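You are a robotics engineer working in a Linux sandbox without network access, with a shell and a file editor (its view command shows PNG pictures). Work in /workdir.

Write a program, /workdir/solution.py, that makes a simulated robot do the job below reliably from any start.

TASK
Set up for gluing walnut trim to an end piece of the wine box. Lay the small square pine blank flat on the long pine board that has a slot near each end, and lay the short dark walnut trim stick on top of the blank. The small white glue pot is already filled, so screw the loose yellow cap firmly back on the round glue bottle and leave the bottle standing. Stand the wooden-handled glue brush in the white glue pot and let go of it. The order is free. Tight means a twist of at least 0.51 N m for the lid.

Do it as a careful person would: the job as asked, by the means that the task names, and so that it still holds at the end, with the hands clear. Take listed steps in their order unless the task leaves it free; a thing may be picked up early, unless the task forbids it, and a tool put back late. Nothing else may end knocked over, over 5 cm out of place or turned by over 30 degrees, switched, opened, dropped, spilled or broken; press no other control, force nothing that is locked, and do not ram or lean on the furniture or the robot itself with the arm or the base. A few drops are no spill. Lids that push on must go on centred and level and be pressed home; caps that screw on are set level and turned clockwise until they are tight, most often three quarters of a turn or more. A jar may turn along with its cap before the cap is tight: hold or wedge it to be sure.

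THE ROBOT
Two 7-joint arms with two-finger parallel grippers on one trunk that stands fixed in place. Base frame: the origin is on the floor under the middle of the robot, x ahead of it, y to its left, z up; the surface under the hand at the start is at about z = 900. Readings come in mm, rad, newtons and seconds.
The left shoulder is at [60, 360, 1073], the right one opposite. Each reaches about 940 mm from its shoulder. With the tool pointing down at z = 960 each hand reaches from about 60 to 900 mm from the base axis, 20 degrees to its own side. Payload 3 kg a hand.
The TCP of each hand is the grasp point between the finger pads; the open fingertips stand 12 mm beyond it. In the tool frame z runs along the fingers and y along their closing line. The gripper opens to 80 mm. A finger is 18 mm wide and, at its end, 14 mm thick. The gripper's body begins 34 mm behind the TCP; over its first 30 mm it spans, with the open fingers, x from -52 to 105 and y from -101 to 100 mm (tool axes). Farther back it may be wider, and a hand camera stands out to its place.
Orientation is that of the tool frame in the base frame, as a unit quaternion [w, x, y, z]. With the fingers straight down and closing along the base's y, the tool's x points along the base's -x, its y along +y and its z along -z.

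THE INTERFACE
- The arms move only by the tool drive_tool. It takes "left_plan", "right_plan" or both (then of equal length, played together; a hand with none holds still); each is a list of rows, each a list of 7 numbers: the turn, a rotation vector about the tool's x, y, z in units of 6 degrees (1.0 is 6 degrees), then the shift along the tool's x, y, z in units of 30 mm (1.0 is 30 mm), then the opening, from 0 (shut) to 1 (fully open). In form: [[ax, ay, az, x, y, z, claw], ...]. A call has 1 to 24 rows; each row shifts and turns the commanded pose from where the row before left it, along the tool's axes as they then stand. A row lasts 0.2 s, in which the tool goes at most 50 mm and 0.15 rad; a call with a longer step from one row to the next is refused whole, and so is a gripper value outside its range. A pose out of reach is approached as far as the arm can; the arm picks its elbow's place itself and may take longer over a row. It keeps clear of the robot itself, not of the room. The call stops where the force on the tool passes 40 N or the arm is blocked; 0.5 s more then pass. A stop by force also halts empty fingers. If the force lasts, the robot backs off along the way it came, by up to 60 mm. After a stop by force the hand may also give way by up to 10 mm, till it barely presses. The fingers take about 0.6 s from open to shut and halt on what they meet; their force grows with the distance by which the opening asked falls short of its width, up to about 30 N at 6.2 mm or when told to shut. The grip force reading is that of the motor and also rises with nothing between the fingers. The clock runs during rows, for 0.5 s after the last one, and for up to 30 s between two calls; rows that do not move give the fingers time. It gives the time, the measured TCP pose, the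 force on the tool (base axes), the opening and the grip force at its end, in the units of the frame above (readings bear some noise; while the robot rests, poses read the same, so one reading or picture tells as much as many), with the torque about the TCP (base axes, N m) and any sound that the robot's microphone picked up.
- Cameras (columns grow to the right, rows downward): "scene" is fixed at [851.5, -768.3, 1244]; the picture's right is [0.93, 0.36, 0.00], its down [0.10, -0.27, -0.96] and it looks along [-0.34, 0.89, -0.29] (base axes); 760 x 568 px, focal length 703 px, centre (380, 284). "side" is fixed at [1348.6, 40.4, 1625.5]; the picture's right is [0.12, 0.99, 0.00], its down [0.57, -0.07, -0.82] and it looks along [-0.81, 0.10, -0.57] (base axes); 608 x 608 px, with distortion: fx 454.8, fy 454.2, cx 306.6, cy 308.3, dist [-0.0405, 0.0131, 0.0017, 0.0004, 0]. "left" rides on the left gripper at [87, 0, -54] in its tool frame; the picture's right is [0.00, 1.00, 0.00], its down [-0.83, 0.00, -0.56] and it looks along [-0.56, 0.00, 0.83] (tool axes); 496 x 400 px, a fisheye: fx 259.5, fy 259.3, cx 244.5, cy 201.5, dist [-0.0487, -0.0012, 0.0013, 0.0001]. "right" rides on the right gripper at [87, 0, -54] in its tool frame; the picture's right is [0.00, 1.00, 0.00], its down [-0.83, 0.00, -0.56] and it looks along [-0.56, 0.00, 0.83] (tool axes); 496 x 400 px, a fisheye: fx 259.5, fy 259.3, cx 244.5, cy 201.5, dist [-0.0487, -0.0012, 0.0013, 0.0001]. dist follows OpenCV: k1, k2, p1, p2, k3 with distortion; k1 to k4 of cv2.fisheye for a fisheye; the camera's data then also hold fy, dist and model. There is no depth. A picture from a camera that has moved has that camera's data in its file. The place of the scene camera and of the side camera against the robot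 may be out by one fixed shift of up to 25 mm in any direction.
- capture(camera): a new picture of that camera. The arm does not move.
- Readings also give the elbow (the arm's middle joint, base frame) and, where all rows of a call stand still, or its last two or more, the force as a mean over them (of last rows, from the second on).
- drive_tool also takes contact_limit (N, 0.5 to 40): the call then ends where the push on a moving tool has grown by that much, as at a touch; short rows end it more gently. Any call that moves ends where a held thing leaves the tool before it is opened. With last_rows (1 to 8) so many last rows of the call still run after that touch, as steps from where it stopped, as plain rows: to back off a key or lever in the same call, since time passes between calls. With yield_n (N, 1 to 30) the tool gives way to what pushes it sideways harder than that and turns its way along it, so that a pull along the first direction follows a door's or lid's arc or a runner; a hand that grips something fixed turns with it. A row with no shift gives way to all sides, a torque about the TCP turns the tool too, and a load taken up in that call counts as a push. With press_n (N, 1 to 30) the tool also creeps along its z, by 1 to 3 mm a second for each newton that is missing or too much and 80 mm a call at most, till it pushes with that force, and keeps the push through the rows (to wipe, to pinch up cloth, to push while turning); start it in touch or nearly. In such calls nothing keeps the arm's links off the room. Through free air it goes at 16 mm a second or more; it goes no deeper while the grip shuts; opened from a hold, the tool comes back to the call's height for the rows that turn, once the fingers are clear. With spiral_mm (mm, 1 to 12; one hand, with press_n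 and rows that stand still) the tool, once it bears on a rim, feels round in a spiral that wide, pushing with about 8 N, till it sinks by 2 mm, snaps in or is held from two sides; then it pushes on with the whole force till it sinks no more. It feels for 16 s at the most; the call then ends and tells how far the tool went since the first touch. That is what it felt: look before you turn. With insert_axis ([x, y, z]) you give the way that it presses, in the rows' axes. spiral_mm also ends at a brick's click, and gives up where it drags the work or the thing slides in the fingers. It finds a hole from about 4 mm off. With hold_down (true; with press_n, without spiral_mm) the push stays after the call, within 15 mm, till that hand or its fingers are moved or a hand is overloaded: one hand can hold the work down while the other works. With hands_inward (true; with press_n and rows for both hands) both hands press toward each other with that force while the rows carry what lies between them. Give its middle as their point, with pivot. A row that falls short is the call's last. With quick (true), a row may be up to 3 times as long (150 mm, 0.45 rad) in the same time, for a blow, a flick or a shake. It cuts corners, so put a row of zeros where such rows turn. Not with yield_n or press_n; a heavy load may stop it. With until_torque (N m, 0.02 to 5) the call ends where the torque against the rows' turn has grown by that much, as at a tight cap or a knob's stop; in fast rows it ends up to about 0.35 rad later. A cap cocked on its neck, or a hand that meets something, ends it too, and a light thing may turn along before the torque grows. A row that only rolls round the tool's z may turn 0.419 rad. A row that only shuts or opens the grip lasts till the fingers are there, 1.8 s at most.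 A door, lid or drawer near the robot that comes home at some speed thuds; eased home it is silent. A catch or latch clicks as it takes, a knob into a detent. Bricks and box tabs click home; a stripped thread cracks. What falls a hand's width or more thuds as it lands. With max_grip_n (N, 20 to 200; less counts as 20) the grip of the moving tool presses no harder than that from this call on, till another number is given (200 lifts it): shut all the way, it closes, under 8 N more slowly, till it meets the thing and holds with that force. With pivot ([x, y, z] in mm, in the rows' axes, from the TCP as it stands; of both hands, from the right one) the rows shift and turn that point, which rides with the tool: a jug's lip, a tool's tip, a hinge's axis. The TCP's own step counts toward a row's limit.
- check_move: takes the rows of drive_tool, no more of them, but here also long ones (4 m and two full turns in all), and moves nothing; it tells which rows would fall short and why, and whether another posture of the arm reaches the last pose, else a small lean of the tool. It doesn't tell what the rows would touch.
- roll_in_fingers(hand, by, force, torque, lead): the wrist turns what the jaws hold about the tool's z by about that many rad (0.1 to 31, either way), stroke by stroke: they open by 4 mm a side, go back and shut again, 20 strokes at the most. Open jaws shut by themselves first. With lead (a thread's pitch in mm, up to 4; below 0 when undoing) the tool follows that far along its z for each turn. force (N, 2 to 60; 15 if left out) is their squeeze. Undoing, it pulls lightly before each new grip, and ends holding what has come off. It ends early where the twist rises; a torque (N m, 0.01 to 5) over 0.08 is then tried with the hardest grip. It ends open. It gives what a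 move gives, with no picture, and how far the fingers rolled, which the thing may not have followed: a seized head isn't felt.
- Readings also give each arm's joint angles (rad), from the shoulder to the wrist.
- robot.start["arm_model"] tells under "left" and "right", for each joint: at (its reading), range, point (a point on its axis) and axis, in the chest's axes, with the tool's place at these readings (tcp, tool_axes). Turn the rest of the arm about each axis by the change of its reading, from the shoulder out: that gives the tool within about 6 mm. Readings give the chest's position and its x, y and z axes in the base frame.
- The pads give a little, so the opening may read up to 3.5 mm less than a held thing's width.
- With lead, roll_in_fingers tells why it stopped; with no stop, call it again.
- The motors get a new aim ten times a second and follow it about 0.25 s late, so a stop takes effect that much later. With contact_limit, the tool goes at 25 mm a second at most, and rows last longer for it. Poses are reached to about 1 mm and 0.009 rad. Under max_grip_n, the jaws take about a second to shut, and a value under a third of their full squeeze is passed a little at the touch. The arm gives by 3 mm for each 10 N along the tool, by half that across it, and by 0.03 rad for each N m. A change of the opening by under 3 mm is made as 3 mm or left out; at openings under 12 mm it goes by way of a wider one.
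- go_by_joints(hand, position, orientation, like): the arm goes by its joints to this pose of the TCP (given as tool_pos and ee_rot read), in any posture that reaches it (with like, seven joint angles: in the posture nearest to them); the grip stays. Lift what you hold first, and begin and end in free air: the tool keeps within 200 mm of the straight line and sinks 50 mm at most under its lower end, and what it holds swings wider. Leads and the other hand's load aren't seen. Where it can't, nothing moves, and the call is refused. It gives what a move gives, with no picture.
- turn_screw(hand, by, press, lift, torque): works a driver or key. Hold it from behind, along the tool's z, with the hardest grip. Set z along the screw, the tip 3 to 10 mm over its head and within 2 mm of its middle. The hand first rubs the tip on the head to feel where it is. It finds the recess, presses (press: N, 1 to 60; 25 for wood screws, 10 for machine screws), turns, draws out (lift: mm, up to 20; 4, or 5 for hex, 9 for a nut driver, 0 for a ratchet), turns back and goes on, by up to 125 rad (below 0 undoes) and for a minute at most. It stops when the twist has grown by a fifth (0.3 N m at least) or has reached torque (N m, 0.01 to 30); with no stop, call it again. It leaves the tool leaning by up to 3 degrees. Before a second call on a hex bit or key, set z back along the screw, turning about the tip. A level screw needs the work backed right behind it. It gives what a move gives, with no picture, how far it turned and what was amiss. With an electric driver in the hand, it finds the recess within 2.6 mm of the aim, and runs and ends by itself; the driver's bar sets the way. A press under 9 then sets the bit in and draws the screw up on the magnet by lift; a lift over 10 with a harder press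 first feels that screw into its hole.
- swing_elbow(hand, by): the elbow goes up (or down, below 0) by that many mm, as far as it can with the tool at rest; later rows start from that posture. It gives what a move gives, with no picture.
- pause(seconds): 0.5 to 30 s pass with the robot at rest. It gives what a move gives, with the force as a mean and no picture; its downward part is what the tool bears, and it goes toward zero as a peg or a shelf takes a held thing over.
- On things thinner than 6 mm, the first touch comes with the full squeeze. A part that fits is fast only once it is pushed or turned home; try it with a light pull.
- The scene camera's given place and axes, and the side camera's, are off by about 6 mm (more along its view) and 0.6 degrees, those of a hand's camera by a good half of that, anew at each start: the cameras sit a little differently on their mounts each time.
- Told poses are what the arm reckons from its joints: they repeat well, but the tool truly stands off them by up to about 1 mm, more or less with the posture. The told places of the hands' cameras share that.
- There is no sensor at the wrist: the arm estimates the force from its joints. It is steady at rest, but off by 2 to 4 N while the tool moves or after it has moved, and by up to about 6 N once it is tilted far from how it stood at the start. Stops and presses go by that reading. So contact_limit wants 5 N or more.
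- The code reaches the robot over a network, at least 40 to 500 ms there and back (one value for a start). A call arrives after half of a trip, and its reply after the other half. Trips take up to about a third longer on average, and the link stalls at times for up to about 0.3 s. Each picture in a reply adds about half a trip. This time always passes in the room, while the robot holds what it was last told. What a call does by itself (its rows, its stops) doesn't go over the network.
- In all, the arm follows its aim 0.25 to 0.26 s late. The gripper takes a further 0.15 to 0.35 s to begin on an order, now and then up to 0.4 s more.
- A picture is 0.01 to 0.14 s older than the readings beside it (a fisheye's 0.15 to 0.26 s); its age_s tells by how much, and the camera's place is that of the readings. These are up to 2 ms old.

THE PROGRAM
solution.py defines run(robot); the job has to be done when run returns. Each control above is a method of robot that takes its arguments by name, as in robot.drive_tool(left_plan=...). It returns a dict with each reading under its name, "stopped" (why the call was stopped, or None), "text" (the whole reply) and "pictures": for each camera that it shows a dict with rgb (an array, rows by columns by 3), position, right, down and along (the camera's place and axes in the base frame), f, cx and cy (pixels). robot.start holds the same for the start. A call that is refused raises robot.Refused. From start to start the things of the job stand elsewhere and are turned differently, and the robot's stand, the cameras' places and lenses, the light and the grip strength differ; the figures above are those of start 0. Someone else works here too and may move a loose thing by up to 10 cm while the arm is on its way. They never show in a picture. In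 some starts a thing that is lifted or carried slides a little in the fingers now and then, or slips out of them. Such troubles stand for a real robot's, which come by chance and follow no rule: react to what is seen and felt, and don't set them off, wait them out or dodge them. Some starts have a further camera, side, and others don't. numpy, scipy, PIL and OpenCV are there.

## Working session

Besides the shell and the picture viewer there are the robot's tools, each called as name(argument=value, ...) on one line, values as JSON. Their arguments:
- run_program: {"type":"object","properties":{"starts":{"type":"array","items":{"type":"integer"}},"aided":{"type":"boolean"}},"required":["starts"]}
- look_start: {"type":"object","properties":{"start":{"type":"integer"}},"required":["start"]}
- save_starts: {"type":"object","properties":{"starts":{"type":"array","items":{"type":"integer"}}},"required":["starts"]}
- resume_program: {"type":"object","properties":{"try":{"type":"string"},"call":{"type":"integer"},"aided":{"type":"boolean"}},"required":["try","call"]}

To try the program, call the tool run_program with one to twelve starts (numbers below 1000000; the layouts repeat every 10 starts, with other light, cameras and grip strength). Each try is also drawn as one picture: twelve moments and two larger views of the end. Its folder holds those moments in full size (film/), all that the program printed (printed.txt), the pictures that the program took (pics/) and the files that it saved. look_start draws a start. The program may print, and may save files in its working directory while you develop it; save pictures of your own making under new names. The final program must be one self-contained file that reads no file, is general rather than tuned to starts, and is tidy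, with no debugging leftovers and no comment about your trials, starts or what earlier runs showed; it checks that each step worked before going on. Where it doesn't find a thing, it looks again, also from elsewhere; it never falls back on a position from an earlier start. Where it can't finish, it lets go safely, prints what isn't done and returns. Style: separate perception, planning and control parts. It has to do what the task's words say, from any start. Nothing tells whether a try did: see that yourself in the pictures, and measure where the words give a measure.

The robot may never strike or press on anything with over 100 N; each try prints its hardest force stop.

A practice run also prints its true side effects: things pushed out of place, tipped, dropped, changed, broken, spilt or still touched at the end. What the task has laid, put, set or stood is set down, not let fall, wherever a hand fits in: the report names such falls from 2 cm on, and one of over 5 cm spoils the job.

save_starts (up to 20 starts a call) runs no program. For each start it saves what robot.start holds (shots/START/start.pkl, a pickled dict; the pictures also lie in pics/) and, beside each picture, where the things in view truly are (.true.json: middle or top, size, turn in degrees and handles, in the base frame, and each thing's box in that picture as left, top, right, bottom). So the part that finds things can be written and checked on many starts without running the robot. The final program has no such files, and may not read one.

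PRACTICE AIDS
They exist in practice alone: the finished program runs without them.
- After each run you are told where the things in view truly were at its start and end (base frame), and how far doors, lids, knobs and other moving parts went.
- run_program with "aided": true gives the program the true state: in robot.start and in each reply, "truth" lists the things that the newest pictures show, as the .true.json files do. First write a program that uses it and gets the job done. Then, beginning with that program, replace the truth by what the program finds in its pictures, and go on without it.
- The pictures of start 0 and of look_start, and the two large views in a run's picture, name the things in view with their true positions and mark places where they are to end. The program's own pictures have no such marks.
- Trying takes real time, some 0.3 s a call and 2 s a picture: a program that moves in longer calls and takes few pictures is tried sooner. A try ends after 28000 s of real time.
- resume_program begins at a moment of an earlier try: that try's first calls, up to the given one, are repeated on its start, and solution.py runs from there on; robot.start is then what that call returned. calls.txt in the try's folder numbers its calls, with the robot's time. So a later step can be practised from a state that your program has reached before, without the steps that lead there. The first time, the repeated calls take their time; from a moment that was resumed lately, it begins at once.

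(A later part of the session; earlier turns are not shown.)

```bash
cd /workdir/dev; cat p6_ways.py
```

```text
# ---------------------------------------------------------------- planning: the ways of doing each step

ENTRY = 1160.0
CAP_GRIP, CAP_SEAT = 17.0, 154.5
STROKE = 110.0
OVERHANG, BITE = 27.0, 18.0
SIDEWAYS = np.array([0.0, 1.0, 0.0])


def eye_over(point, yaw, tilt=0.0, distance=0.0):
    """The tool's pose whose camera looks at a point from a distance, `tilt` away from straight down towards `yaw`."""
    pose = Pose.down(np.zeros(3), yaw, 34 - tilt)
    camera = pose @ CAMERA
    return pose.shifted(point - camera.p - camera.R[:, 2] * distance)


def pitched(point, yaw, pitch):
    """A frame whose x points towards `yaw` and dips by `pitch`."""
    return Pose(np.asarray(point, float), turn(UP, yaw) @ turn(SIDEWAYS, pitch))


def load_of(thing, tool):
    """A thing as points in the frame of the tool that holds it."""
    length, width, height = thing.size
    if thing.name in ROUND:
        skin = [heading(angle) * length / 2 + UP * z for angle in range(0, 360, 30)
                for z in np.linspace(0, height, int(height / 25) + 2)]
    else:
        skin = box_skin([-length / 2, -width / 2, 0], [length / 2, width / 2, height], 20)
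    return with_radius(tool.local(thing.frame.carry(skin)), 0)


@dataclass(frozen=True)
class Grip:
    """How the fingers come down on a thing, in the thing's frame."""
    yaw: float
    lean: float
    opening: float
    along: float = 0.0
    cost: float = 0.0

    def pose(self, thing):
        lowest = 1.5 + 12 * np.cos(np.radians(self.lean)) + 9 * abs(np.sin(np.radians(self.lean)))
        height = {"cap": CAP_GRIP, "bottle": 161.0, "capped bottle": 166.0}.get(thing.name, lowest)
        return thing.frame @ Pose.down([self.along, 0, height], self.yaw, self.lean)


def grips(name, leans=(0, -18, 18, -30, 30)):
    if name in ROUND:
        return [Grip(yaw, lean, 60, 0, abs(lean) / 25) for yaw in range(0, 360, 30) for lean in leans]
    return [Grip(yaw, lean, WIDTHS[name] + play, along, abs(lean) / 25 + abs(along) / 25 + (22 - play) / 20)
            for yaw in (0, 180) for lean in leans for play in (22, 11) for along in (0, -25, 25)]


BRUSH_GRIPS = [Grip(yaw, lean, WIDTHS["brush"] + play, along, cost + (22 - play) / 20 + abs(along + 50) / 30)
               for yaw, lean, cost in ((180, 10, 0), (0, -10, 0), (180, 0, 0), (0, 0, 0), (180, 20, 0.6), (0, -20, 0.6), (180, 30, 1.5))
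               for play in (22, 11) for along in (-50, -66, -25)]
LOW_CARRY = 14.0


def carries(weight=1.0):
    """Higher and wider ways to carry a thing: ((rise, bulge), cost)."""
    return tuple(((rise, bulge), weight * ((rise - LOW_CARRY) / 100 + abs(bulge) / 200))
                 for rise, bulge in ((50, 0), (LOW_CARRY, 130), (LOW_CARRY, -130), (110, 0), (50, 180), (50, -180), (190, 0)))


def midway(start, end, bulge, height):
    across = np.cross(UP, end - start)
    return at_height((start + end) / 2 + bulge * across / (np.linalg.norm(across) + 1e-6), height)


class Ways:
    """Lists the plans for each step; the planner picks among them."""

    def __init__(self, planner):
        self.planner = planner

    @property
    def things(self):
        return self.planner.space.things

    def entry(self, hand, pose, height=ENTRY):
        """A stop in free air over a pose, drawn in towards the shoulder if it is far out."""
        outward = at_height(pose.p - self.planner.arms[hand].shoulder, 0)
        inward = unit(outward) * max(0, np.linalg.norm(outward) - 620) * 0.5
        return Stop(Pose(at_height(pose.p - inward, max(height, pose.p[2] + 20)), pose.R))

    @staticmethod
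    def surveys(hand, eye, yaw):
        return [Plan(hand, partial(dict, eye=Stop(eye_over(eye, yaw + swing, tilt))), abs(swing) / 60 + tilt / 30)
                for swing in range(-135, 181, 45) for tilt in (0, 15)]

    @staticmethod
    def looks(point, yaw):
        """Ways to look at a point from free air, best towards `yaw`."""
        return [Plan(hand, partial(dict, eye=Stop(eye_over(point, yaw + swing, tilt, 330 / np.cos(np.radians(tilt))))),
                     abs(swing) / 40 + abs(tilt - 22) / 25)
                for hand in HANDS for swing in range(-150, 181, 30) for tilt in (22, 8, 36)]

    def dips(self, hand, side):
        """Ways to bring the hand low over bare bench for a picture, the camera looking to one side of the arm."""
        bench, shoulder, plans = self.planner.space.bench, self.planner.arms[hand].shoulder, []
        spots = bench.grid.points(BENCH)[bench.bare]
        inland = ndimage.distance_transform_edt(bench.bare, bench.grid.cell)[bench.bare]
        costs = np.abs(np.linalg.norm((spots - shoulder)[:, :2], axis=1) - 560) / 2 - np.minimum(inland, 120)
        for rank in range(4):
            spot = spots[costs.argmin()]
            costs[np.linalg.norm(spots - spot, axis=1) < 90] = np.inf
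            for swing, height in itertools.product(range(-60, 61, 30), (100, 170)):
                pose = Pose.down(spot + UP * height, bearing(spot - shoulder) + 90 * side + swing)
                plans.append(Plan(hand, partial(dict, entry=self.entry(hand, pose), low=Stop(pose)),
                                  3 * rank + abs(swing) / 60 + height / 100))
        return plans

    def picking(self, hand, name, grip):
        pose = grip.pose(self.things[name])
        hover = pose.backed(75).shifted(-pose.R[:, 0] * (45 if name in ROUND else 0))
        return {"entry": self.entry(hand, hover), "hover": Stop(hover),
                "above": Stop(pose.backed(30), grip.opening, (name,)), "grip": Stop(pose, grip.opening, (name,))}

    def moving(self, hand, name, grip, place, rise=LOW_CARRY, bulge=0):
        """Picks a thing up and sets it down as `place()` tells."""
        stops = self.picking(hand, name, grip)
        thing, goal, pose = self.things[name], place(), stops["grip"].pose
        in_thing = thing.frame.inverse() @ pose
        held = partial(Stop, opening=WIDTHS[thing.name], touching=(name,), load=load_of(thing, pose))
        height = max(thing.underside()[:, 2].max(), goal.foot[2]) + rise
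        via = pitched(midway(thing.foot, goal.foot, bulge, height), thing.yaw + wrap(goal.yaw - thing.yaw) / 2, 0)
        down = goal.frame @ in_thing
        resting = (name, *supports(self.things, goal))
        return stops | {"lift": held(pose.raised(height - thing.foot[2]), touching=contacts(self.things, thing)),
                        "via": held(via @ in_thing),
                        "over": held(down.raised(height - goal.foot[2])),
                        "set": held(down, touching=resting),
                        "away": Stop(down.backed(50), grip.opening, resting)}

    def moves(self, name, places):
        """Ways to bring a thing to one of the places, each given as (function, cost)."""
        return [Plan(hand, partial(self.moving, hand, name, grip, place), grip.cost + cost, carries(3 if name == "bottle" else 1))
                for hand in HANDS for grip in grips(name) for place, cost in places]

    def spare_places(self, name):
        """Roomy places on the bench for a thing that has to be moved first, in turn handy for both arms and for each."""
        space, thing = self.planner.space, self.things[name]
        spots = space.bench.grid.points(BENCH + 8)[::4, ::4][space.bench.bare[::4, ::4]]
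        with space.supposing(**{name: None}):
            room = np.minimum(space.room(spots[:, None], 0), space.bench.depth(spots) + 20) - thing.size[0] / 2
            from_bottle = self.things["bottle"].distance(spots) if "bottle" in self.things else np.inf
        costs = (np.maximum(70 - room, 0) / 40 + np.maximum(170 - from_bottle, 0) / 40
                 + np.linalg.norm(spots - thing.foot, axis=1) / 400)
        costs[(room < 20) | (space.bench.depth(spots) < 55)] = np.inf
        left, right = (np.maximum(np.abs(np.linalg.norm((spots - arm.shoulder)[:, :2], axis=1) - 520) - 100, 0) / 80
                       for arm in self.planner.arms.values())
        for reach in [left + right, left, right] * 5:
            best = (costs + reach).argmin()
            if costs[best] + reach[best] < 6:
                costs[np.linalg.norm(spots - spots[best], axis=1) < 110] = np.inf
                yield Thing(thing.name, at_height(spots[best], BENCH), thing.yaw)

    def trim_layings(self):
        def on_blank(yaw):
            return Thing("trim", self.things["blank"].top, self.things["blank"].yaw + yaw)

        swing = self.things["blank"].yaw - self.things["trim"].yaw
        return self.moves("trim", [(partial(on_blank, yaw), abs(wrap(swing + yaw)) / 200 + yaw % 90 / 100)
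                                   for yaw in range(0, 360, 45)])

    def standing(self, hand, grip, facing, rise=LOW_CARRY, bulge=0):
        """Picks the brush up by its handle and stands it on its bristles, its upper side towards `facing`."""
        stops = self.picking(hand, "brush", grip)
        brush, pot, pose = self.things["brush"], self.things["pot"], stops["grip"].pose
        tip = brush.frame @ Pose(brush.size * [0.5, 0, 0.5], np.eye(3))
        in_tip = tip.inverse() @ pose
        held = partial(Stop, opening=WIDTHS["brush"], touching=("brush",), load=load_of(brush, pose))
        near = pot.top + UP * 18 + heading(facing) * 70
        start, swing = tip.p + UP * (rise + 10), wrap(facing - brush.yaw)
        via = midway(start, near, bulge, max(start[2], near[2] - 15))
        down = pitched(pot.foot + UP * POT_FLOOR, facing, 90) @ in_tip
        return stops | {"lift": held(pose.raised(rise + 10), touching=contacts(self.things, brush)),
                        "turning": held(pitched((start + via) / 2, brush.yaw + swing / 2, 15) @ in_tip),
                        "turned": held(pitched(via, facing, 45) @ in_tip),
                        "tipped": held(pitched((via + near) / 2, facing, 80) @ in_tip),
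                        "near": held(pitched(near, facing, 90) @ in_tip),
                        "over": held(down.raised(near[2] - pot.foot[2] - POT_FLOOR)),
                        "set": held(down, touching=("brush", "pot")),
                        "away": Stop(down.backed(60), 44, ("brush",))}

    def brush_standings(self):
        if not self.things["brush"].level:
            return []
        outward = {hand: bearing(self.things["pot"].foot - self.planner.arms[hand].shoulder) for hand in HANDS}
        return [Plan(hand, partial(self.standing, hand, grip, facing),
                     grip.cost + abs(wrap(facing - self.things["brush"].yaw)) / 300, carries())
                for hand in HANDS for grip in BRUSH_GRIPS for facing in range(0, 360, 20) if abs(wrap(facing - outward[hand])) > 50]

    def holding(self, hand, yaw, height):
        """Takes the bottle round its body from the side, the camera uppermost."""
        pose = Pose.facing(self.things["bottle"].foot + UP * height, heading(yaw), UP).backed(3)
        hover = pose.backed(60).raised(190 - height)
        return {"entry": self.entry(hand, hover.backed(20), 1200), "hover": Stop(hover),
                "front": Stop(pose.backed(45), 80, ("bottle",)), "grip": Stop(pose, 80, ("bottle",))}

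    def bottle_holdings(self, hands):
        return [Plan(hand, partial(self.holding, hand, yaw, height), (height - 78) / 20)
                for hand in hands for yaw in range(0, 360, 15) for height in (78, 87)]

    def seating(self, yaw, load=NO_LOAD):
        """Seats the cap with the tool towards `yaw` and gives it one stroke."""
        seat = Pose.down(self.things["bottle"].foot + UP * (CAP_SEAT + CAP_GRIP), yaw)
        close = partial(Stop, opening=WIDTHS["cap"], touching=("cap", "bottle", "holder"))
        return {"near": Stop(seat.raised(52).shifted(-seat.R[:, 0] * 50), WIDTHS["cap"], ("cap",), load),
                "over": close(seat.raised(24)), "seat": close(seat), "wound": close(seat.swung(UP, -STROKE))}

    def regripping(self, hand, yaw):
        """Comes to a cap that sits on the neck already."""
        stops = self.seating(yaw)
        hover = stops.pop("near").pose
        return {"entry": self.entry(hand, hover), "hover": Stop(hover)} | stops

    def regrips(self, hand):
        return [Plan(hand, partial(self.regripping, hand, yaw)) for yaw in range(0, 360, 45)]

    def capping(self, hand, grip, yaw):
        stops = self.picking(hand, "cap", grip)
        cap, pose = self.things["cap"], stops["grip"].pose
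        seating = self.seating(yaw, load_of(cap, pose))
        lifted = replace(seating["near"], pose=Pose(at_height(pose.p, seating["near"].pose.p[2]), pose.R))
        return stops | {"lift": replace(lifted, touching=contacts(self.things, cap))} | seating

    def cappings(self, hand):
        return [Plan(hand, partial(self.capping, hand, grip, grip.yaw + swing), abs(swing) / 150)
                for grip in grips("cap", (0,)) for swing in range(-135, 136, 45)]

    def dragging(self, hand, goal, yaw, lean, bulge=0):
        """Slides the blank to a place with two fingertips pressed on it, halting once short of the bench's edge."""
        blank, bench = self.things["blank"], self.planner.space.bench
        inward = bench.front.R[:, 0]
        end = Pose.down(np.zeros(3), yaw, lean)
        end = end.shifted(goal.top + inward * 7 - end.carry([-9 * np.sign(lean), 0, 12]))
        in_blank = goal.frame.inverse() @ end
        start = blank.frame @ in_blank
        short = goal.frame.shifted(inward * np.clip(min(40, bench.depth(blank.foot)) - bench.depth(goal.foot), 0, None))
        via = pitched(midway(blank.foot, short.p, 0, goal.foot[2]) + inward * bulge, blank.yaw + wrap(goal.yaw - blank.yaw) / 2, 0)
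        clear = start.line_to(via @ in_blank, 15 if blank.level else 200, 180)[0]
        pressed = partial(Stop, opening=44, touching=("blank", *supports(self.things, goal)), load=load_of(blank, start))
        leaving = partial(pressed, touching=contacts(self.things, blank))
        return {"entry": self.entry(hand, start.raised(100)), "hover": Stop(start.raised(100)),
                "above": Stop(start.raised(25), 44), "touch": leaving(start), "clear": leaving(clear),
                "via": pressed(via @ in_blank), "short": pressed(short @ in_blank), "end": pressed(end),
                "away": Stop(end.raised(100), 44, ("blank",))}

    def blank_drags(self, goal, cost=0.0):
        far = np.linalg.norm(goal.foot - self.things["blank"].foot) > 60
        detours = (((60,), 0.6), ((130,), 1.3)) if far and self.things["blank"].level else ()
        return [Plan(hand, partial(self.dragging, hand, goal, goal.yaw + yaw, lean), cost + (lean < 0) / 2, detours)
                for hand in HANDS for yaw in range(0, 360, 30) for lean in (12, -12)]

    def levelling_drags(self):
        """Ways to slide the blank off whatever it leans on."""
        blank, plans = self.things["blank"], []
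        for distance, swing in itertools.product((70, 120, 180), (0, -35, 35, -70, 70, -110, 110)):
            foot = at_height(blank.foot + heading(bearing(blank.frame.R[:, 2]) + swing) * distance, BENCH)
            if self.planner.space.bench.depth(foot) > 30:
                plans += self.blank_drags(Thing("blank", foot, blank.yaw), distance / 100 + abs(swing) / 40)
        return plans

    def edge_places(self):
        """Places with the blank jutting over the bench's front edge: (blank, the side that juts out, cost)."""
        blank, front = self.things["blank"], self.planner.space.bench.front
        for shift, skew, side in itertools.product(range(-400, 401, 40), (0, -15, 15, -30, 30), range(4)):
            yaw = bearing(front.R[:, 0]) + skew
            swing = wrap(yaw - 90 * side - blank.yaw)
            middle = front.carry([-OVERHANG + abs(skew) / 15, front.local(blank.foot)[1] + shift, 0])
            place = Thing("blank", middle + heading(yaw) * blank.size[side % 2] / 2, blank.yaw + swing)
            if abs(swing) <= 55:
                yield place, side, abs(shift) / 200 + abs(swing) / 90 + abs(skew) / 25

    def taking(self, hand, blank, side, roll):
        """Takes the blank by its faces on the side that juts out."""
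        inward = heading(blank.yaw + 90 * side)
        middle = (blank.foot + blank.top) / 2
        pose = Pose.facing(middle + inward * (BITE - 12 - blank.size[side % 2] / 2), inward, roll * np.cross(UP, inward))
        if not blank.level or blank.foot[2] > BENCH + 2 or self.planner.space.bench.depth(pose.carry([[-9, 0, 12], [9, 0, 12]])).max() > -2:
            return None
        hover = pose.backed(70).raised(110)
        return {"entry": self.entry(hand, hover, 1200), "hover": Stop(hover),
                "front": Stop(pose.backed(45), 48, ("blank",)), "grip": Stop(pose, 48, ("blank",)),
                "lift": Stop(pose.raised(8), WIDTHS["blank"], ("blank",), load_of(blank, pose))}

    def edge_takings(self):
        return [Plan(hand, partial(self.taking, hand, place, side, roll), cost)
                for place, side, cost in self.edge_places() for hand in HANDS for roll in (1, -1)]

    def laying(self, hand, side, roll, quarter, rise=LOW_CARRY, bulge=0):
        """Takes the blank, stands its far edge on the board and lets it down on the lower finger."""
        blank, board = self.things["blank"], self.things["board"]
        stops = self.taking(hand, blank, side, roll)
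        if stops is None:
            return None
        yaw, length = blank.yaw + 90 * side, blank.size[side % 2]
        edge = pitched(blank.foot + heading(yaw) * length / 2, yaw, 0)
        in_edge = edge.inverse() @ stops["grip"].pose
        facing = board.yaw + 90 * quarter
        rest = board.top + heading(facing) * (length / 2 - 14)
        height = board.top[2] + rise
        carried = {"tipping": (edge.p + UP * 12, yaw, 22), "tipped": (at_height(edge.p, height), yaw, 45),
                   "via": (midway(edge.p, rest, bulge, height), yaw + wrap(facing - yaw) / 2, 45),
                   "over": (at_height(rest, height), facing, 45)}
        stops |= {name: replace(stops["lift"], pose=pitched(*each) @ in_edge) for name, each in carried.items()}
        down = pitched(rest + UP * 0.5, facing, 42) @ in_edge
        stops["set"] = replace(stops["lift"], pose=down, touching=("blank", "board"))
        slopes = 42 - np.degrees(np.arcsin((80 - WIDTHS["blank"]) / 2 / length)), np.degrees(np.arcsin(22 / length))
        ledge, low_ledge = (pitched(rest, facing, slope).carry([-length, 0, 0]) for slope in slopes)
        steep = down.swung(np.cross(UP, heading(facing)), 20, ledge)
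        low = steep.shifted(low_ledge - ledge)
        out = low.shifted(-heading(facing) * 22)
        opened = {"steep": steep, "low": low, "out": out, "away": out.backed(50)}
        return stops | {name: Stop(each, 80, ("blank", "board")) for name, each in opened.items()}

    def blank_layings(self, hands=HANDS, sides=range(4), rolls=(1, -1)):
        blank, board = self.things["blank"], self.things["board"]
        swings = {(side, quarter): abs(wrap(board.yaw + 90 * (quarter - side) - blank.yaw)) for side in sides for quarter in range(4)}
        return [Plan(hand, partial(self.laying, hand, side, roll, quarter), swing / 200, carries(1.5))
                for hand in hands for (side, quarter), swing in swings.items() if swing < 140 for roll in rolls]
```

```bash
cd /workdir/dev; cat p7_rig.py p8_worker.py
```

```text
# ---------------------------------------------------------------- control

BRISK, CAREFUL, STEADY, SLOW = 32.0, 22.0, 14.0, 5.0


class Rig:
    """The robot's calls, in terms of poses. Paces are in mm for each row."""

    def __init__(self, robot):
        self.robot, self.readings = robot, dict(robot.start)
        self.claws = {hand: min(1.0, self.width(hand) / 80) for hand in HANDS}
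        self.mounts = {hand: Pose(np.zeros(3), np.eye(3)) for hand in HANDS}

    def call(self, control, **arguments):
        try:
            reply = getattr(self.robot, control)(**arguments)
        except self.robot.Refused as refusal:
            raise Trouble(f"{control} was refused: {refusal}") from refusal
        self.readings.update(reply)
        return reply

    def pose(self, hand):
        w, x, y, z = self.readings[hand + "_ee_rot"]
        return Pose(np.array(self.readings[hand + "_tool_pos"], float), Rotation.from_quat([x, y, z, w]).as_matrix())

    def posture(self, hand):
        return np.array(self.readings[hand + "_joint angles"], float)

    def width(self, hand):
        return float(self.readings[hand + "_width"])

    def rows(self, hand, poses):
        rows = []
        for before, after in zip([self.pose(hand)] + poses, poses):
            step = before.inverse() @ after
            spin = Rotation.from_matrix(step.R).as_rotvec() / np.radians(6)
            rows.append([float(value) for value in (*spin, *step.p / 30, self.claws[hand])])
        return rows

    def drive(self, hand, poses, **options):
        """Runs the tool through closely spaced poses; tells why it was stopped, if it was."""
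        rows = self.rows(hand, poses)
        for first in range(0, len(rows), 24):
            stopped = self.call("drive_tool", **{hand + "_plan": rows[first:first + 24]}, **options)["stopped"]
            if stopped:
                return stopped
        return None

    def move(self, hand, goal, pace=BRISK, within=4.0):
        """Goes straight to a pose through free air, and corrects until it is there."""
        for _ in range(4):
            stopped = self.drive(hand, self.pose(hand).line_to(goal, pace, min(8.0, pace / 2)))
            if stopped:
                raise Trouble(f"the {hand} hand was stopped: {stopped}")
            distance, angle = self.pose(hand).gap(goal)
            if distance <= within and angle <= max(within / 2, 0.3):
                return
            pace = min(pace, STEADY)
        if distance > max(within, 2.5) or angle > max(within, 2):
            raise Trouble(f"the {hand} hand fell short by {distance:.0f} mm and {angle:.0f} degrees")

    def jaws(self, hand, opening, rows=1):
        """Sets the opening (0 grips) and gives the width reached."""
        self.claws[hand] = min(1.0, opening / 80)
        self.drive(hand, [self.pose(hand)] * rows)
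        return self.width(hand)

    def swing(self, hand, pose, posture):
        """Goes by the joints to a posture nearby; tells whether the robot agreed to."""
        x, y, z, w = Rotation.from_matrix(pose.R).as_quat().tolist()
        try:
            reply = self.call("go_by_joints", hand=hand, position=pose.p.tolist(), orientation=[w, x, y, z], like=posture.tolist())
        except Trouble:
            return False
        if reply["stopped"]:
            raise Trouble(f"the {hand} arm was stopped: {reply['stopped']}")
        return True

    def press(self, hand, force, rows=6, **options):
        """Creeps along the fingers until they push with this force."""
        return self.drive(hand, [self.pose(hand)] * rows, press_n=force, **options)

    def slide(self, hand, poses, force):
        """Draws the pressing fingers through these poses; tells whether they got to the last."""
        way = [self.pose(hand)]
        for pose in poses:
            way += way[-1].line_to(pose, 9, 3)
        return not self.drive(hand, way[1:] + way[-1:] * 2, press_n=force)

    def lower(self, hand, pose):
        """Sets down what the hand holds; if that has slid in the fingers, it meets its support early."""
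        height = self.pose(hand).p[2] - pose.p[2]
        self.move(hand, pose.raised(np.clip(height, 0, 14)), STEADY, 1.5)
        self.drive(hand, self.pose(hand).line_to(pose, 2.5, 1), contact_limit=12)
        if self.pose(hand).p[2] > pose.p[2] + 11:
            raise Trouble("something is in the way of setting down")

    def borne(self, hand):
        """The upward force on the tool at rest."""
        return self.call("pause", seconds=0.6)[hand + "_mean force"][2]

    def twist(self, hand, count=8):
        """The torque about the vertical on the tool at rest."""
        return float(np.mean([self.call("pause", seconds=0.5)[hand + "_moment"][2] for _ in range(count)]))

    def tighten(self, hand, wanted):
        """Turns clockwise in small steps until the twist, measured at rest, is the one wanted; gives the twist reached."""
        slack, twist = self.twist(hand), 0.0
        for _ in range(4):
            self.drive(hand, [self.pose(hand).swung(UP, -2)])
            twist = max(twist, self.twist(hand) - slack)
            if twist >= wanted:
                break
        return twist

    def touch_down(self, hand, pose, *flights):
        """Lowers what the hand holds through flights of heights over a pose; gives the height at which it is borne, if it is."""
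        for first, *heights in flights:
            self.move(hand, pose.raised(first), SLOW, 0.8)
            free = self.borne(hand)
            for height in heights:
                self.drive(hand, self.pose(hand).line_to(pose.raised(height), 2, 1))
                if self.borne(hand) - free > 3:
                    return self.pose(hand).p[2] - pose.p[2]
        return None

    def ease_open(self, hand):
        """Lets go without a jolt: the pads first only just leave what they hold."""
        width = self.width(hand)
        self.jaws(hand, width + 1.7, 12)
        self.jaws(hand, width + 5, 6)

    def look(self, hand):
        self.call("pause", seconds=0.5)
        return View(hand, self.call("capture", camera=hand)["pictures"][hand], self.width(hand), self.mounts)
# ---------------------------------------------------------------- the job: moving about and keeping track of things

THINGS = ("board", "bottle", "pot", "cap", "brush", "trim", "blank")


class Mover:
    """Moves the arms along checked ways."""

    def __init__(self, robot):
        self.rig = Rig(robot)
        chest = Pose(np.array(robot.start["chest position"], float), np.array(robot.start["chest axes"], float).T)
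        self.arms = {hand: Arm(robot.start["arm_model"][hand], chest) for hand in HANDS}
        self.planner = Planner(self.arms)
        self.ways = Ways(self.planner)
        self.rests = {hand: self.rest_posture(hand) for hand in HANDS}
        self.held = {}
        self.trails = {hand: [] for hand in HANDS}
        self.openings = {hand: 80.0 for hand in HANDS}

    @property
    def space(self):
        return self.planner.space

    @property
    def things(self):
        return self.space.things

    def rest_posture(self, hand):
        arm = self.arms[hand]
        outward = 50 * np.sign(arm.shoulder[1])
        pose = Pose.down(at_height(arm.shoulder + 380 * heading(outward), 1330), outward)
        return min(arm.postures(pose), key=lambda posture: abs(posture[2]) + abs(posture[4]))

    def body(self, hand):
        return self.planner.body(hand, self.rig.posture(hand))

    def obstacle(self, hand):
        """An arm as it stands in the other's way; a hand that holds something is a thing of its own."""
        return self.body(hand)[:-len(HAND_HULL)] if hand in self.held else self.body(hand)

    def feasible(self, plans, bodies=None):
        """The plans that work, with the other arm at rest unless it holds something or its body is given."""
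        usual = {hand: self.obstacle(hand) if hand in self.held else self.planner.body(hand, self.rests[hand]) for hand in HANDS}
        return self.planner.feasible(plans, {hand: self.rig.posture(hand) for hand in HANDS}, usual | (bodies or {}))

    def best(self, plans, bodies=None):
        return next(self.feasible(plans, bodies), None)

    def passable(self, hand, stops):
        return self.planner.passable(hand, stops, self.rig.posture(hand), self.obstacle(other(hand)))

    def travel(self, hand, goal):
        """Brings the arm to a posture in short hops; tells whether there was a way."""
        arm = self.arms[hand]
        for _ in range(4):
            start = self.rig.posture(hand)
            route = self.planner.route(hand, start, goal, Stop(None, self.rig.width(hand)), self.body(other(hand)))
            if route is None:
                return False
            hops = []
            for a, b in zip([start] + route, route):
                count = int((np.abs(b - a) / [0.7, 0.6, 0.7, 0.7, 1.0, 0.9, 2.0]).max()) + 1
                hops += list(np.linspace(a, b, count + 1)[1:])
            for done, hop in enumerate(hops, 1):
                if not self.rig.swing(hand, arm.pose(hop), hop):
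                    if not self.passable(hand, {"here": Stop(self.rig.pose(hand)), "there": Stop(arm.pose(hop))}):
                        return False
                    self.rig.drive(hand, self.rig.pose(hand).line_to(arm.pose(hop), BRISK, 8))
                if done < len(hops) and np.abs(self.rig.posture(hand) - hop).max() > 0.3:
                    break
            else:
                return self.rig.pose(hand).gap(arm.pose(goal))[0] < 25
        return False

    def rest(self, hand):
        if np.abs(self.rig.posture(hand) - self.rests[hand]).max() > 0.3 and not self.travel(hand, self.rests[hand]):
            raise Trouble(f"the {hand} arm finds no way to its rest")

    def onward(self, plan, after):
        """The rest of a plan from where the arm is and with the things where they are now known to be; None if it fails."""
        stops = plan.draft()
        if stops is None:
            return None
        remaining = dict(itertools.dropwhile(lambda item: item[0] != after, stops.items()))
        remaining[after] = replace(stops[after], pose=self.rig.pose(plan.hand))
        return replace(plan, stops=stops) if self.passable(plan.hand, remaining) else None

    def begin(self, plans):
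        """Brings a hand to the first stop of the first plan that it finds a way to and can go on with."""
        for plan in itertools.islice(plans, 8):
            if other(plan.hand) not in self.held:
                self.rest(other(plan.hand))
            first = next(iter(plan.stops))
            if self.travel(plan.hand, plan.postures[first]) and self.onward(plan, first):
                return plan
        return None

    def go(self, plan, *names, pace=BRISK, within=4.0):
        for name in names:
            self.rig.move(plan.hand, plan[name], pace, within)
            self.trails[plan.hand].append(plan[name])

    def grip(self, hand, name, width):
        self.openings[hand] = self.rig.width(hand)
        reached = self.rig.jaws(hand, 0)
        if not width - 6 < reached < width + 3:
            self.rig.jaws(hand, self.openings[hand])
            raise Trouble(f"the fingers closed to {reached:.0f} mm on the {name}")
        self.held[hand], self.trails[hand] = name, [self.rig.pose(hand)]

    def release(self, hand, opening):
        self.rig.jaws(hand, min(opening, self.rig.width(hand) + 7))
        self.held.pop(hand, None)
        self.rig.jaws(hand, opening)

    def withdraw(self, hand):
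        """Backs the hand out and lifts it into free air."""
        pose, opening = self.rig.pose(hand), self.rig.width(hand)
        top = ENTRY + 40 * (1 + pose.R[2, 2])
        if pose.p[2] < top - 25:
            near = tuple(name for name, thing in self.things.items()
                         if thing.distance(pose.carry(hand_balls(opening)[:, :3])).min() < 4)
            exits = [self.exit_stops(hand, back, top - lower, near) for lower in (0, 30, 60, 90) for back in (30, 0, 70)]
            plan = Plan(hand, None, stops=next((stops for stops in exits if self.passable(hand, stops)), exits[6]))
            self.go(plan, "back", pace=STEADY, within=20)
            self.go(plan, "up", pace=CAREFUL, within=40)
        self.rig.jaws(hand, 80)

    def exit_stops(self, hand, back, height, touching):
        pose = self.rig.pose(hand)
        stop = partial(Stop, opening=self.rig.width(hand), touching=touching)
        return {"here": stop(pose), "back": stop(pose.backed(back)), "up": stop(self.ways.entry(hand, pose.backed(back), height).pose)}


class Watcher(Mover):
    """Finds the things and keeps track of where they are."""

    def __init__(self, robot):
        super().__init__(robot)
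        self.missing, self.doubted = set(THINGS), set()

    def stations(self, shift):
        """Places for survey pictures on a triangular lattice: (hand, eye, yaw)."""
        stations = []
        for row, column in itertools.product(range(-1, 5), range(-6, 7)):
            eye = np.array([50 + 170.0 * row + shift, 200.0 * column + 100 * (row % 2) + shift, SURVEY_HEIGHT])
            hand = "left" if eye[1] >= 0 else "right"
            outward = (eye - self.arms[hand].shoulder)[:2]
            if 260 < np.linalg.norm(outward) < 770 and (row > 0 or abs(eye[1]) > 500):
                yaw = bearing(outward) + (180 if np.linalg.norm(outward) > 600 else 90 * (column % 3 - 1))
                stations.append((hand, eye, yaw))
        return stations

    def visit(self, stations):
        views = []
        for hand in HANDS:
            left = [station[1:] for station in stations if station[0] == hand]
            while left:
                eye, yaw = left.pop(int(np.argmin([np.linalg.norm(eye - self.rig.pose(hand).p) for eye, _ in left])))
                if self.begin(self.feasible(self.ways.surveys(hand, eye, yaw))):
                    views.append(self.rig.look(hand))
        return views

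    @staticmethod
    def overlooks(bench, eye):
        top = bench.grid.points(BENCH)[bench.bare]
        return bench.depth(eye) > -120 and np.linalg.norm((top - eye)[:, :2], axis=1).min() < 220

    def survey(self):
        """Maps the bench outwards from where the hands start, and finds the things on it."""
        starts = [self.rig.pose(hand) for hand in HANDS]
        for hand, pose in zip(HANDS, starts):
            self.rig.move(hand, Pose(at_height(pose.p, 1300), pose.R), within=15)
        stations, views = self.stations(0), []
        due = [n for n, (_, eye, _) in enumerate(stations) if min(np.linalg.norm((eye - pose.p)[:2]) for pose in starts) < 240]
        visited = set()
        while due:
            views += self.visit([stations[n] for n in due])
            visited.update(due)
            calibrate(views, self.rig.mounts)
            bench = map_bench(views)
            due = [n for n, (_, eye, _) in enumerate(stations) if n not in visited and self.overlooks(bench, eye)]
        self.planner.space = Space(bench)
        calibrate(views + self.low_views(), self.rig.mounts)
        found = {}
        for shift in (None, 60, -60):
            views = views if shift is None else self.sweep(shift)
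            for name in (name for name in THINGS if name not in found):
                thing = search(views, name, bench.whole(2.5), found, bench)
                found.update({name: thing} if certain(thing) else {})
            self.missing -= set(found)
            if not self.missing:
                break
        self.planner.space = Space(bench, found)

    def sweep(self, shift):
        """New survey pictures of the whole bench."""
        return self.visit([station for station in self.stations(shift) if self.overlooks(self.space.bench, station[1])])

    def low_views(self):
        """Close pictures of bare bench from opposite sides, which pin down the cameras' places."""
        views = []
        for hand, side in itertools.product(HANDS, (-1, 1)):
            plan = self.begin(self.feasible(self.ways.dips(hand, side)))
            if plan:
                self.go(plan, "low")
                views.append(self.rig.look(hand))
                self.go(plan, "entry")
        return views

    def others(self, name):
        return {each: self.things[each] for each in THINGS if each in self.things and each != name}

    def locate(self, views, name, grid):
        """The best match for a thing: where it was, or else on the grid; several views also show it if it lies tilted."""
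        others = {each: thing for each, thing in self.others(name).items()
                  if thing.name not in OUTLINES or not refuted(fit(views, thing), 0.25)}
        kind, bench = self.things[name].name, self.space.bench
        found = [fit(views, self.things[name])]
        if not plausible(found[0], others, bench):
            found = [Thing(kind, np.zeros(3))]
        if merit(found[0]) < 0.9:
            found.append(search(views, kind, grid, others, bench))
        if len(views) > 1 and kind in TILTS and not any(certain(thing, 0.1) for thing in found):
            found.append(search(views, kind, grid, others, bench, TILTS[kind]))
        return max(found, key=merit)

    def surroundings(self, name, radius):
        return Grid.around(self.things[name].foot, radius, 2.5)

    def views_round(self, point, swing=0):
        views = []
        first = bearing(point - self.arms[HANDS[int(point[1] < 0)]].shoulder) + swing
        for yaw in (first - 120, first, first + 120):
            plan = self.begin(self.feasible(self.ways.looks(point, yaw)))
            views += [self.rig.look(plan.hand)] if plan else []
        return views

    def inspect(self, *names):
        """Looks round the first thing's last place, then from further sides, then over the whole bench, until all are found."""
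        point, views, due = self.things[names[0]].foot, [], list(names)
        for swing in (0, 60, None):
            views += self.sweep(self.planner.random.uniform(-60, 60)) if swing is None else self.views_round(point, swing)
            for name in list(due) * bool(views):
                thing = self.locate(views, name, self.space.bench.whole(2.5) if swing is None else self.surroundings(name, 200))
                if certain(thing):
                    self.things[name] = thing
                    due.remove(name)
            if not due:
                break
        self.missing = self.missing.difference(names).union(due)

    def remeasure(self, hand, name):
        """Finds a thing anew in one picture; tells whether it could."""
        thing = self.locate([self.rig.look(hand)], name, self.surroundings(name, 60))
        if certain(thing):
            self.things[name] = thing
        return certain(thing)

    def watch(self, hand, exactly=None, roughly=None, load=NO_LOAD):
        """Looks once and notes what has been moved. A named thing must still be where it was, and may be measured anew.

        A mere doubt about a thing halts the work only once, since some things are hard to make out from some sides."""
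        view = self.rig.look(hand)
        if len(load):
            view.hide(self.rig.pose(hand).carry(load[:, :3]))
        for name, known in self.others(self.held.get(hand)).items():
            ray, wanted = known.top - view.pose.p, name in (exactly, roughly)
            if known.name not in OUTLINES or not (wanted or np.linalg.norm(ray[:2]) < min(-2.2 * ray[2], 400)):
                continue
            seen = fit([view], known)
            if name == exactly and certain(seen):
                self.things[name] = seen
            if certain(seen) or not refuted(seen, 0.6) or (seen.sighted < 0.65 and not wanted):
                continue
            elsewhere = self.locate([view], name, self.surroundings(name, 140))
            if certain(elsewhere, 0.12):
                self.things[name] = elsewhere
            elif refuted(seen, 0.45) and wanted and (name not in self.doubted or name == exactly and refuted(seen, 0.25)):
                self.doubted.add(name)
            else:
                continue
            if wanted:
                raise Trouble(f"the {name} is not where it was")

    def approach(self, plans, name, measure=True):
        """Brings a hand to the hover stop of a plan, checking by sight on the way that the plan still holds."""
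        plan = self.begin(plans)
        if plan is None:
            raise Trouble(f"no way to the {name} was found")
        self.watch(plan.hand)
        plan = self.renewed(plan, "entry")
        self.go(plan, "hover", within=6)
        self.watch(plan.hand, exactly=name if measure else None)
        return self.renewed(plan, "hover")

    def renewed(self, plan, after):
        plan = self.onward(plan, after)
        if plan is None:
            raise Trouble("the way on is blocked")
        return plan
```

```bash
cd /workdir/dev; cat p9_job.py
```

```text
# ---------------------------------------------------------------- the job: its steps

ATTEMPTS = 6
DRAG_FORCE = 12.0
TIGHT, FIRM = 0.51, 0.68


@dataclass(frozen=True)
class Step:
    """A part of the job: the things that it needs, how to do it, whether it is done and whether it may begin."""
    what: str
    names: tuple
    do: Callable
    done: Callable
    ready: Callable = lambda: True


class Job(Watcher):
    def __init__(self, robot):
        super().__init__(robot)
        self.bottle_first, self.bottle_home, self.twist = True, None, 0.0

    def take(self, name, plans):
        """Grips a thing from above."""
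        plan = self.approach(plans, name)
        self.rig.jaws(plan.hand, plan.stops["grip"].opening)
        self.go(plan, "above", pace=STEADY, within=1.5)
        self.watch(plan.hand, roughly=name)
        self.go(plan, "grip", pace=SLOW, within=0.8)
        self.grip(plan.hand, name, WIDTHS[self.things[name].name])
        return plan

    def transfer(self, name, plans, onto=None):
        """Picks a thing up and sets it down."""
        plan = self.take(name, plans)
        self.go(plan, "lift", "via", "over", pace=CAREFUL)
        self.watch(plan.hand, roughly=onto, load=plan.stops["over"].load)
        plan = self.renewed(plan, "over")
        self.rig.lower(plan.hand, plan["set"])
        self.release(plan.hand, plan.stops["away"].opening)
        frame = plan["set"] @ plan["grip"].inverse() @ self.things[name].frame
        self.things[name] = Thing(self.things[name].name, frame.p, bearing(frame.R[:, 0]))
        self.go(plan, "away", pace=STEADY, within=10)
        self.withdraw(plan.hand)

    def make_room(self, find_plan, names):
        """Gives what `find_plan` finds; if need be, one of the named things is moved first so that it finds something."""
        if found := find_plan():
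            return found
        for name in (name for name in names if name in self.things and self.things[name].name in WIDTHS):
            swings = (0, 60, -60, 120, -120) if name == "brush" else (0,)
            for place, swing in itertools.islice(itertools.product(self.ways.spare_places(name), swings), 40):
                place = replace(place, yaw=place.yaw + swing)
                turns = (0, 40, -40, 80, -80) if name in ROUND else (0,)
                moves = self.ways.moves(name, [(partial(replace, place, yaw=place.yaw + by), abs(by) / 100) for by in turns])
                with self.space.supposing(**{name: place}):
                    found = find_plan()
                if found and self.best(moves):
                    if name == "bottle":
                        self.bottle_home = self.bottle_home or self.things[name]
                    self.transfer(name, self.feasible(moves))
                    return found
        raise Trouble("there is no room to work")

    def holdings(self, cappings):
        """The ways to hold the bottle that leave the other hand one of the `cappings`, the best pair first."""
        holders = [hand for hand in HANDS if self.best(cappings(other(hand)))]
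        found = []
        for hold in itertools.islice(self.feasible(self.ways.bottle_holdings(holders)), 24):
            links, hand = np.split(self.planner.body(hold.hand, hold.postures["grip"]), [-len(HAND_HULL)])
            with self.space.supposing(holder=Balls(hand)):
                capping = self.best(cappings(other(hold.hand)), bodies={hold.hand: links})
            if capping:
                found.append(replace(hold, cost=hold.cost + capping.cost))
            if len(found) == 8 or found and found[-1].cost < hold.cost + 1:
                break
        return sorted(found, key=lambda hold: hold.cost)

    def hold_bottle(self, cappings):
        """Holds the bottle with one hand and tells which hand is free."""
        hold = self.approach(self.holdings(cappings), "bottle")
        self.go(hold, "front", pace=STEADY, within=2)
        self.go(hold, "grip", pace=SLOW, within=1.2)
        self.grip(hold.hand, "bottle", SIZES["bottle"][0])
        self.things["holder"] = Balls(self.body(hold.hand)[-len(HAND_HULL):])
        return other(hold.hand)

    def bottle_handy(self):
        """Whether one hand can hold the bottle while the other turns a cap on it."""
        with self.space.supposing(cap=None):
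            return bool(self.holdings(self.ways.regrips))

    def cap_bottle(self):
        self.make_room(self.bottle_handy, ("bottle",))
        if "cap" in self.things:
            self.make_room(lambda: self.holdings(self.ways.cappings), ("cap",))
            plan = self.seat_cap(self.hold_bottle(self.ways.cappings))
        else:
            plan = self.approach(self.feasible(self.ways.regrips(self.hold_bottle(self.ways.regrips))), "bottle")
            self.go(plan, "over", pace=STEADY, within=1.0)
        self.twist = self.screw(plan)
        self.let_go()
        self.check_bottle()

    def seat_cap(self, hand):
        """Fetches the cap and sets it level on the neck."""
        plan = self.take("cap", self.feasible(self.ways.cappings(hand)))
        self.go(plan, "lift", "near", pace=CAREFUL)
        self.watch(hand, "bottle", load=plan.stops["near"].load)
        plan = self.renewed(plan, "near")
        self.go(plan, "over", pace=STEADY, within=0.6)
        self.rig.drive(hand, self.rig.pose(hand).line_to(plan["seat"].raised(15), 3, 1), contact_limit=10)
        for spiral in ({}, {"spiral_mm": 5}, {"spiral_mm": 8}):
            self.rig.press(hand, 8, 8, **spiral)
            if self.rig.pose(hand).p[2] < plan["seat"].p[2] + 9.5:
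                del self.held[hand], self.things["cap"]
                self.things["bottle"] = replace(self.things["bottle"], name="capped bottle")
                return plan
        raise Trouble("the cap does not go over the neck")

    def screw(self, plan):
        """Turns the seated cap clockwise, stroke by stroke, until it is tight; gives the twist reached."""
        hand, twists = plan.hand, [0.0]
        start = Pose(at_height(self.rig.pose(hand).p, plan["seat"].p[2] - 1), plan["seat"].R)
        for _ in range(7):
            self.rig.jaws(hand, 52)
            self.rig.move(hand, start, STEADY, 1.2)
            if self.rig.jaws(hand, 0) < WIDTHS["cap"] - 4:
                raise Trouble("the cap is not on the neck")
            pose = self.rig.pose(hand)
            if self.rig.drive(hand, pose.line_to(pose.swung(UP, 15 - STROKE), 1, 4), press_n=8, until_torque=0.45):
                twists.append(self.rig.tighten(hand, FIRM))
            if max(twists) >= FIRM or len(twists) > 3:
                break
        self.rig.jaws(hand, 60)
        return max(twists)

    def check_bottle(self):
        """Looks whether the bottle has its cap on, and finds the cap if not."""
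        self.inspect("bottle")
        bottle = self.things["bottle"]
        if "bottle" in self.missing and bottle.name == "capped bottle":
            self.things.update(bottle=replace(bottle, name="bottle"), cap=Thing("cap", bottle.foot))
            self.twist = 0.0
            self.inspect("bottle", "cap")

    def return_bottle(self):
        home = self.bottle_home
        places = [(partial(replace, self.things["bottle"], foot=home.foot, yaw=home.yaw + by), abs(by) / 20) for by in (0, -15, 15)]
        self.transfer("bottle", self.feasible(self.ways.moves("bottle", places)))
        self.inspect("bottle")
        if np.linalg.norm(self.things["bottle"].foot - home.foot) < 25:
            self.bottle_home = None

    def drag(self, plans):
        """Slides the blank. It lags behind the fingers, so it is measured again before the last stretch."""
        plan = self.approach(self.feasible(plans), "blank")
        hand, goal = plan.hand, plan.draft.args[1]
        self.rig.jaws(hand, plan.stops["touch"].opening)
        self.go(plan, "above", pace=STEADY, within=1.5)
        self.watch(hand, roughly="blank")
        self.rig.drive(hand, self.rig.pose(hand).line_to(plan["touch"].raised(4), 4, 1), contact_limit=12)
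        self.rig.press(hand, DRAG_FORCE)
        sunk = plan["touch"].p[2] - self.rig.pose(hand).p[2]
        if sunk > 10:
            raise Trouble("the fingers have missed the blank")
        way = [plan[name].raised(-sunk) for name in ("clear", "via", "short")]
        slid = self.rig.slide(hand, way, DRAG_FORCE)
        frame = self.rig.pose(hand) @ plan["end"].inverse() @ goal.frame
        self.things["blank"] = Thing("blank", at_height(frame.p, goal.foot[2]), bearing(frame.R[:, 0]))
        if slid and (self.remeasure(hand, "blank") or plan["touch"].gap(plan["end"])[0] < 50):
            blank, pose = self.things["blank"], self.rig.pose(hand)
            goal = replace(goal, yaw=blank.yaw + wrap(goal.yaw - blank.yaw, 90))
            end = goal.frame @ blank.frame.inverse() @ pose
            stops = {"here": replace(plan.stops["end"], pose=pose, load=NO_LOAD)}
            if blank.foot[2] == goal.foot[2] and self.passable(hand, stops | {"end": replace(stops["here"], pose=end)}):
                self.rig.slide(hand, [end], DRAG_FORCE)
                self.things["blank"] = goal
        self.rig.move(hand, self.rig.pose(hand).raised(25), SLOW, 12)
        self.rig.jaws(hand, 80)
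        self.rig.move(hand, self.rig.pose(hand).raised(75), within=15)
        found = self.remeasure(hand, "blank")
        self.withdraw(hand)
        if not found:
            self.inspect("blank")

    def edge_place(self):
        """The place at the bench's edge that the blank is best dragged to, to be laid from there."""
        found = []
        for taking in itertools.islice(self.feasible(self.ways.edge_takings()), 60):
            hand, place, side, roll = taking.draft.args
            with self.space.supposing(blank=place):
                laying = self.best(self.ways.blank_layings([hand], [side], [roll]))
            dragging = laying and self.best(self.ways.blank_drags(place))
            if dragging:
                found.append((taking.cost + laying.cost + dragging.cost, place))
            if len(found) == 8:
                break
        return min(found, key=lambda entry: entry[0])[1] if found else None

    def lay_blank(self):
        """The blank is too wide for the jaws, so it is slid over the bench's edge and taken by its faces."""
        for _ in range(5):
            blank, board = self.things["blank"], self.things["board"]
            centring = self.ways.blank_drags(Thing("blank", board.top, blank.yaw + wrap(board.yaw - blank.yaw, 90)))
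            if "blank" in self.missing or self.lies_on("blank", "board", 14, 8):
                return
            if not blank.level:
                self.drag(self.ways.levelling_drags())
            elif blank.foot[2] > BENCH + 2:
                if self.blank_laid() and not self.best(centring):
                    return
                self.drag(centring)
                self.inspect("board", "blank")
            elif self.best(self.ways.blank_layings()):
                self.lift_blank()
            else:
                self.drag(self.ways.blank_drags(self.make_room(self.edge_place, ("trim", "cap", "brush", "bottle"))))

    def lift_blank(self):
        plan = self.approach(self.feasible(self.ways.blank_layings()), "blank", measure=False)
        self.rig.jaws(plan.hand, plan.stops["grip"].opening)
        self.go(plan, "front", pace=STEADY, within=1.5)
        self.go(plan, "grip", pace=4, within=1.0)
        self.grip(plan.hand, "blank", WIDTHS["blank"])
        self.go(plan, "lift", "tipping", "tipped", pace=STEADY)
        self.go(plan, "via", "over", pace=CAREFUL)
        self.watch(plan.hand, roughly="board", load=plan.stops["over"].load)
        plan = self.renewed(plan, "over")
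        self.rig.lower(plan.hand, plan["set"])
        self.release(plan.hand, 45)
        self.rig.jaws(plan.hand, 80)
        self.things["blank"] = Thing("blank", self.things["board"].top, self.things["board"].yaw)
        self.go(plan, "steep", pace=8, within=1.5)
        self.go(plan, "low", "out", pace=3, within=1.5)
        self.go(plan, "away", pace=STEADY)
        self.withdraw(plan.hand)
        self.inspect("board", "blank")

    def lay_trim(self):
        self.make_room(lambda: self.best(self.ways.trim_layings()), ("trim", "bottle"))
        self.transfer("trim", self.feasible(self.ways.trim_layings()), onto="blank")
        self.inspect("blank", "trim")

    def stand_brush(self):
        self.make_room(lambda: self.best(self.ways.brush_standings()), ("brush", "bottle"))
        plan = self.take("brush", self.feasible(self.ways.brush_standings()))
        hand, axis = plan.hand, plan["grip"].R.T @ heading(self.things["brush"].yaw)
        dip = -np.degrees(np.arcsin((self.rig.pose(hand).R @ axis)[2]))
        self.go(plan, "lift", "turning", "turned", pace=CAREFUL)
        self.watch(hand, roughly="pot", load=plan.stops["turned"].load)
        plan = self.renewed(plan, "turned")
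        self.go(plan, "tipped", "near", pace=CAREFUL)
        self.go(plan, "over", pace=STEADY, within=1.0)
        upright = plan["set"].swung(np.cross(UP, -plan["set"].R[:, 2]), dip)
        rim = SIZES["pot"][2] - POT_FLOOR
        floor = self.rig.touch_down(hand, upright, [rim + 4, rim - 3], np.arange(10.5, -5, -1.0))
        if floor is None or floor > 9:
            raise Trouble("the brush does not come down on the pot's floor")
        self.rig.move(hand, upright.raised(floor + 1.2), SLOW, 0.6)
        self.rig.ease_open(hand)
        self.release(hand, plan.stops["away"].opening)
        self.things["brush"] = Thing("upright brush", self.things["pot"].foot + UP * POT_FLOOR)
        self.go(plan, "away", pace=8)
        self.withdraw(plan.hand)
        self.check_brush()

    def check_brush(self):
        """Looks whether the brush stands in the pot, and finds it if not."""
        pot = self.things["pot"]
        if sum(handle_shows(view, pot) for view in self.views_round(pot.top)) < 2:
            self.things["brush"] = Thing("brush", pot.foot)
            self.inspect("pot", "brush")

    def put_back(self, hand):
        """Takes what the hand carries back the way it came."""
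        trail = self.trails[hand]
        while len(trail) > 1:
            self.rig.move(hand, trail.pop(), STEADY, 10)
        self.rig.lower(hand, trail[0])

    def let_go(self):
        """Puts back what is still carried and takes the hands clear, the one that holds the bottle last."""
        for hand in sorted(HANDS, key=lambda hand: self.held.get(hand) == "bottle"):
            name = self.held.get(hand)
            if name and self.rig.jaws(hand, 0, 4) < 4:
                self.things[name] = Thing(self.things[name].name, at_height(self.rig.pose(hand).carry([0, 0, 20]), BENCH))
            elif name:
                self.put_back(hand)
            if self.rig.claws[hand] == 0:
                self.release(hand, self.openings[hand])
            if not self.held:
                self.things.pop("holder", None)
            self.withdraw(hand)
            if self.held:
                self.rest(hand)

    def clear_up(self):
        for _ in range(4):
            with suppress(Trouble):
                return self.let_go()

    def lies_on(self, name, base, along, across):
        offset = self.things[base].frame.local(self.things[name].foot) - UP * SIZES[base][2]
        return self.things[name].level and bool((np.abs(offset) < [along, across, 2]).all())

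    def blank_laid(self):
        return self.lies_on("blank", "board", 30, 16)

    def steps(self):
        """The brush comes last, as it is the easiest to upset; a bottle that has to be carried waits for a clear bench."""
        bottle = [Step("screwing the cap tight", ("bottle", "cap"), self.cap_bottle, lambda: self.twist >= TIGHT),
                  Step("putting the bottle back", ("bottle",), self.return_bottle, lambda: self.bottle_home is None)]
        wood = [Step("laying the blank on the board", ("board", "blank"), self.lay_blank, self.blank_laid),
                Step("laying the trim on the blank", ("board", "blank", "trim"), self.lay_trim,
                     partial(self.lies_on, "trim", "blank", 15, 15), self.blank_laid)]
        brush = [Step("standing the brush in the pot", ("pot", "brush"), self.stand_brush,
                      lambda: self.things["brush"].name == "upright brush")]
        return (bottle + wood if self.bottle_first else wood + bottle) + brush

    def is_done(self, step):
        return not self.missing.intersection(step.names) and step.done()

    def is_due(self, step):
        return not self.missing.intersection(step.names) and not step.done() and step.ready()

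    def check(self, names):
        """Looks again at the named things."""
        due = [name for name in names if name in self.things]
        if "bottle" in due:
            self.check_bottle()
        if "brush" in due and self.things["brush"].name == "upright brush":
            self.check_brush()
        due = [name for name in due if name != "bottle" and self.things[name].name in OUTLINES]
        while due:
            together = [name for name in due if np.linalg.norm(self.things[name].foot - self.things[due[0]].foot) < 100]
            self.inspect(*together)
            due = [name for name in due if name not in together]

    def attempt(self, step):
        """Tries a step until it is done, clearing up and looking again after any trouble."""
        troubled = False
        for _ in range(ATTEMPTS):
            try:
                if troubled:
                    self.check(step.names)
                troubled = False
                if not self.is_due(step):
                    return
                step.do()
            except Trouble as trouble:
                print(f"While {step.what}: {trouble}.")
                troubled = True
                self.clear_up()
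            if self.held:
                raise Trouble("a hand cannot be freed")

    def work(self):
        self.survey()
        self.bottle_first = "bottle" in self.missing or self.bottle_handy()
        for _ in range(3):
            for step in self.steps():
                self.attempt(step)
            self.check(THINGS)
            if not any(map(self.is_due, self.steps())):
                return


def run(robot):
    job = Job(robot)
    try:
        job.work()
    except Trouble as trouble:
        print(f"Stopped: {trouble}.")
        job.clear_up()
    for name in sorted(job.missing):
        print(f"The {name} is not to be seen.")
    for step in job.steps():
        if not job.is_done(step):
            print(f"Not done: {step.what}.")
```

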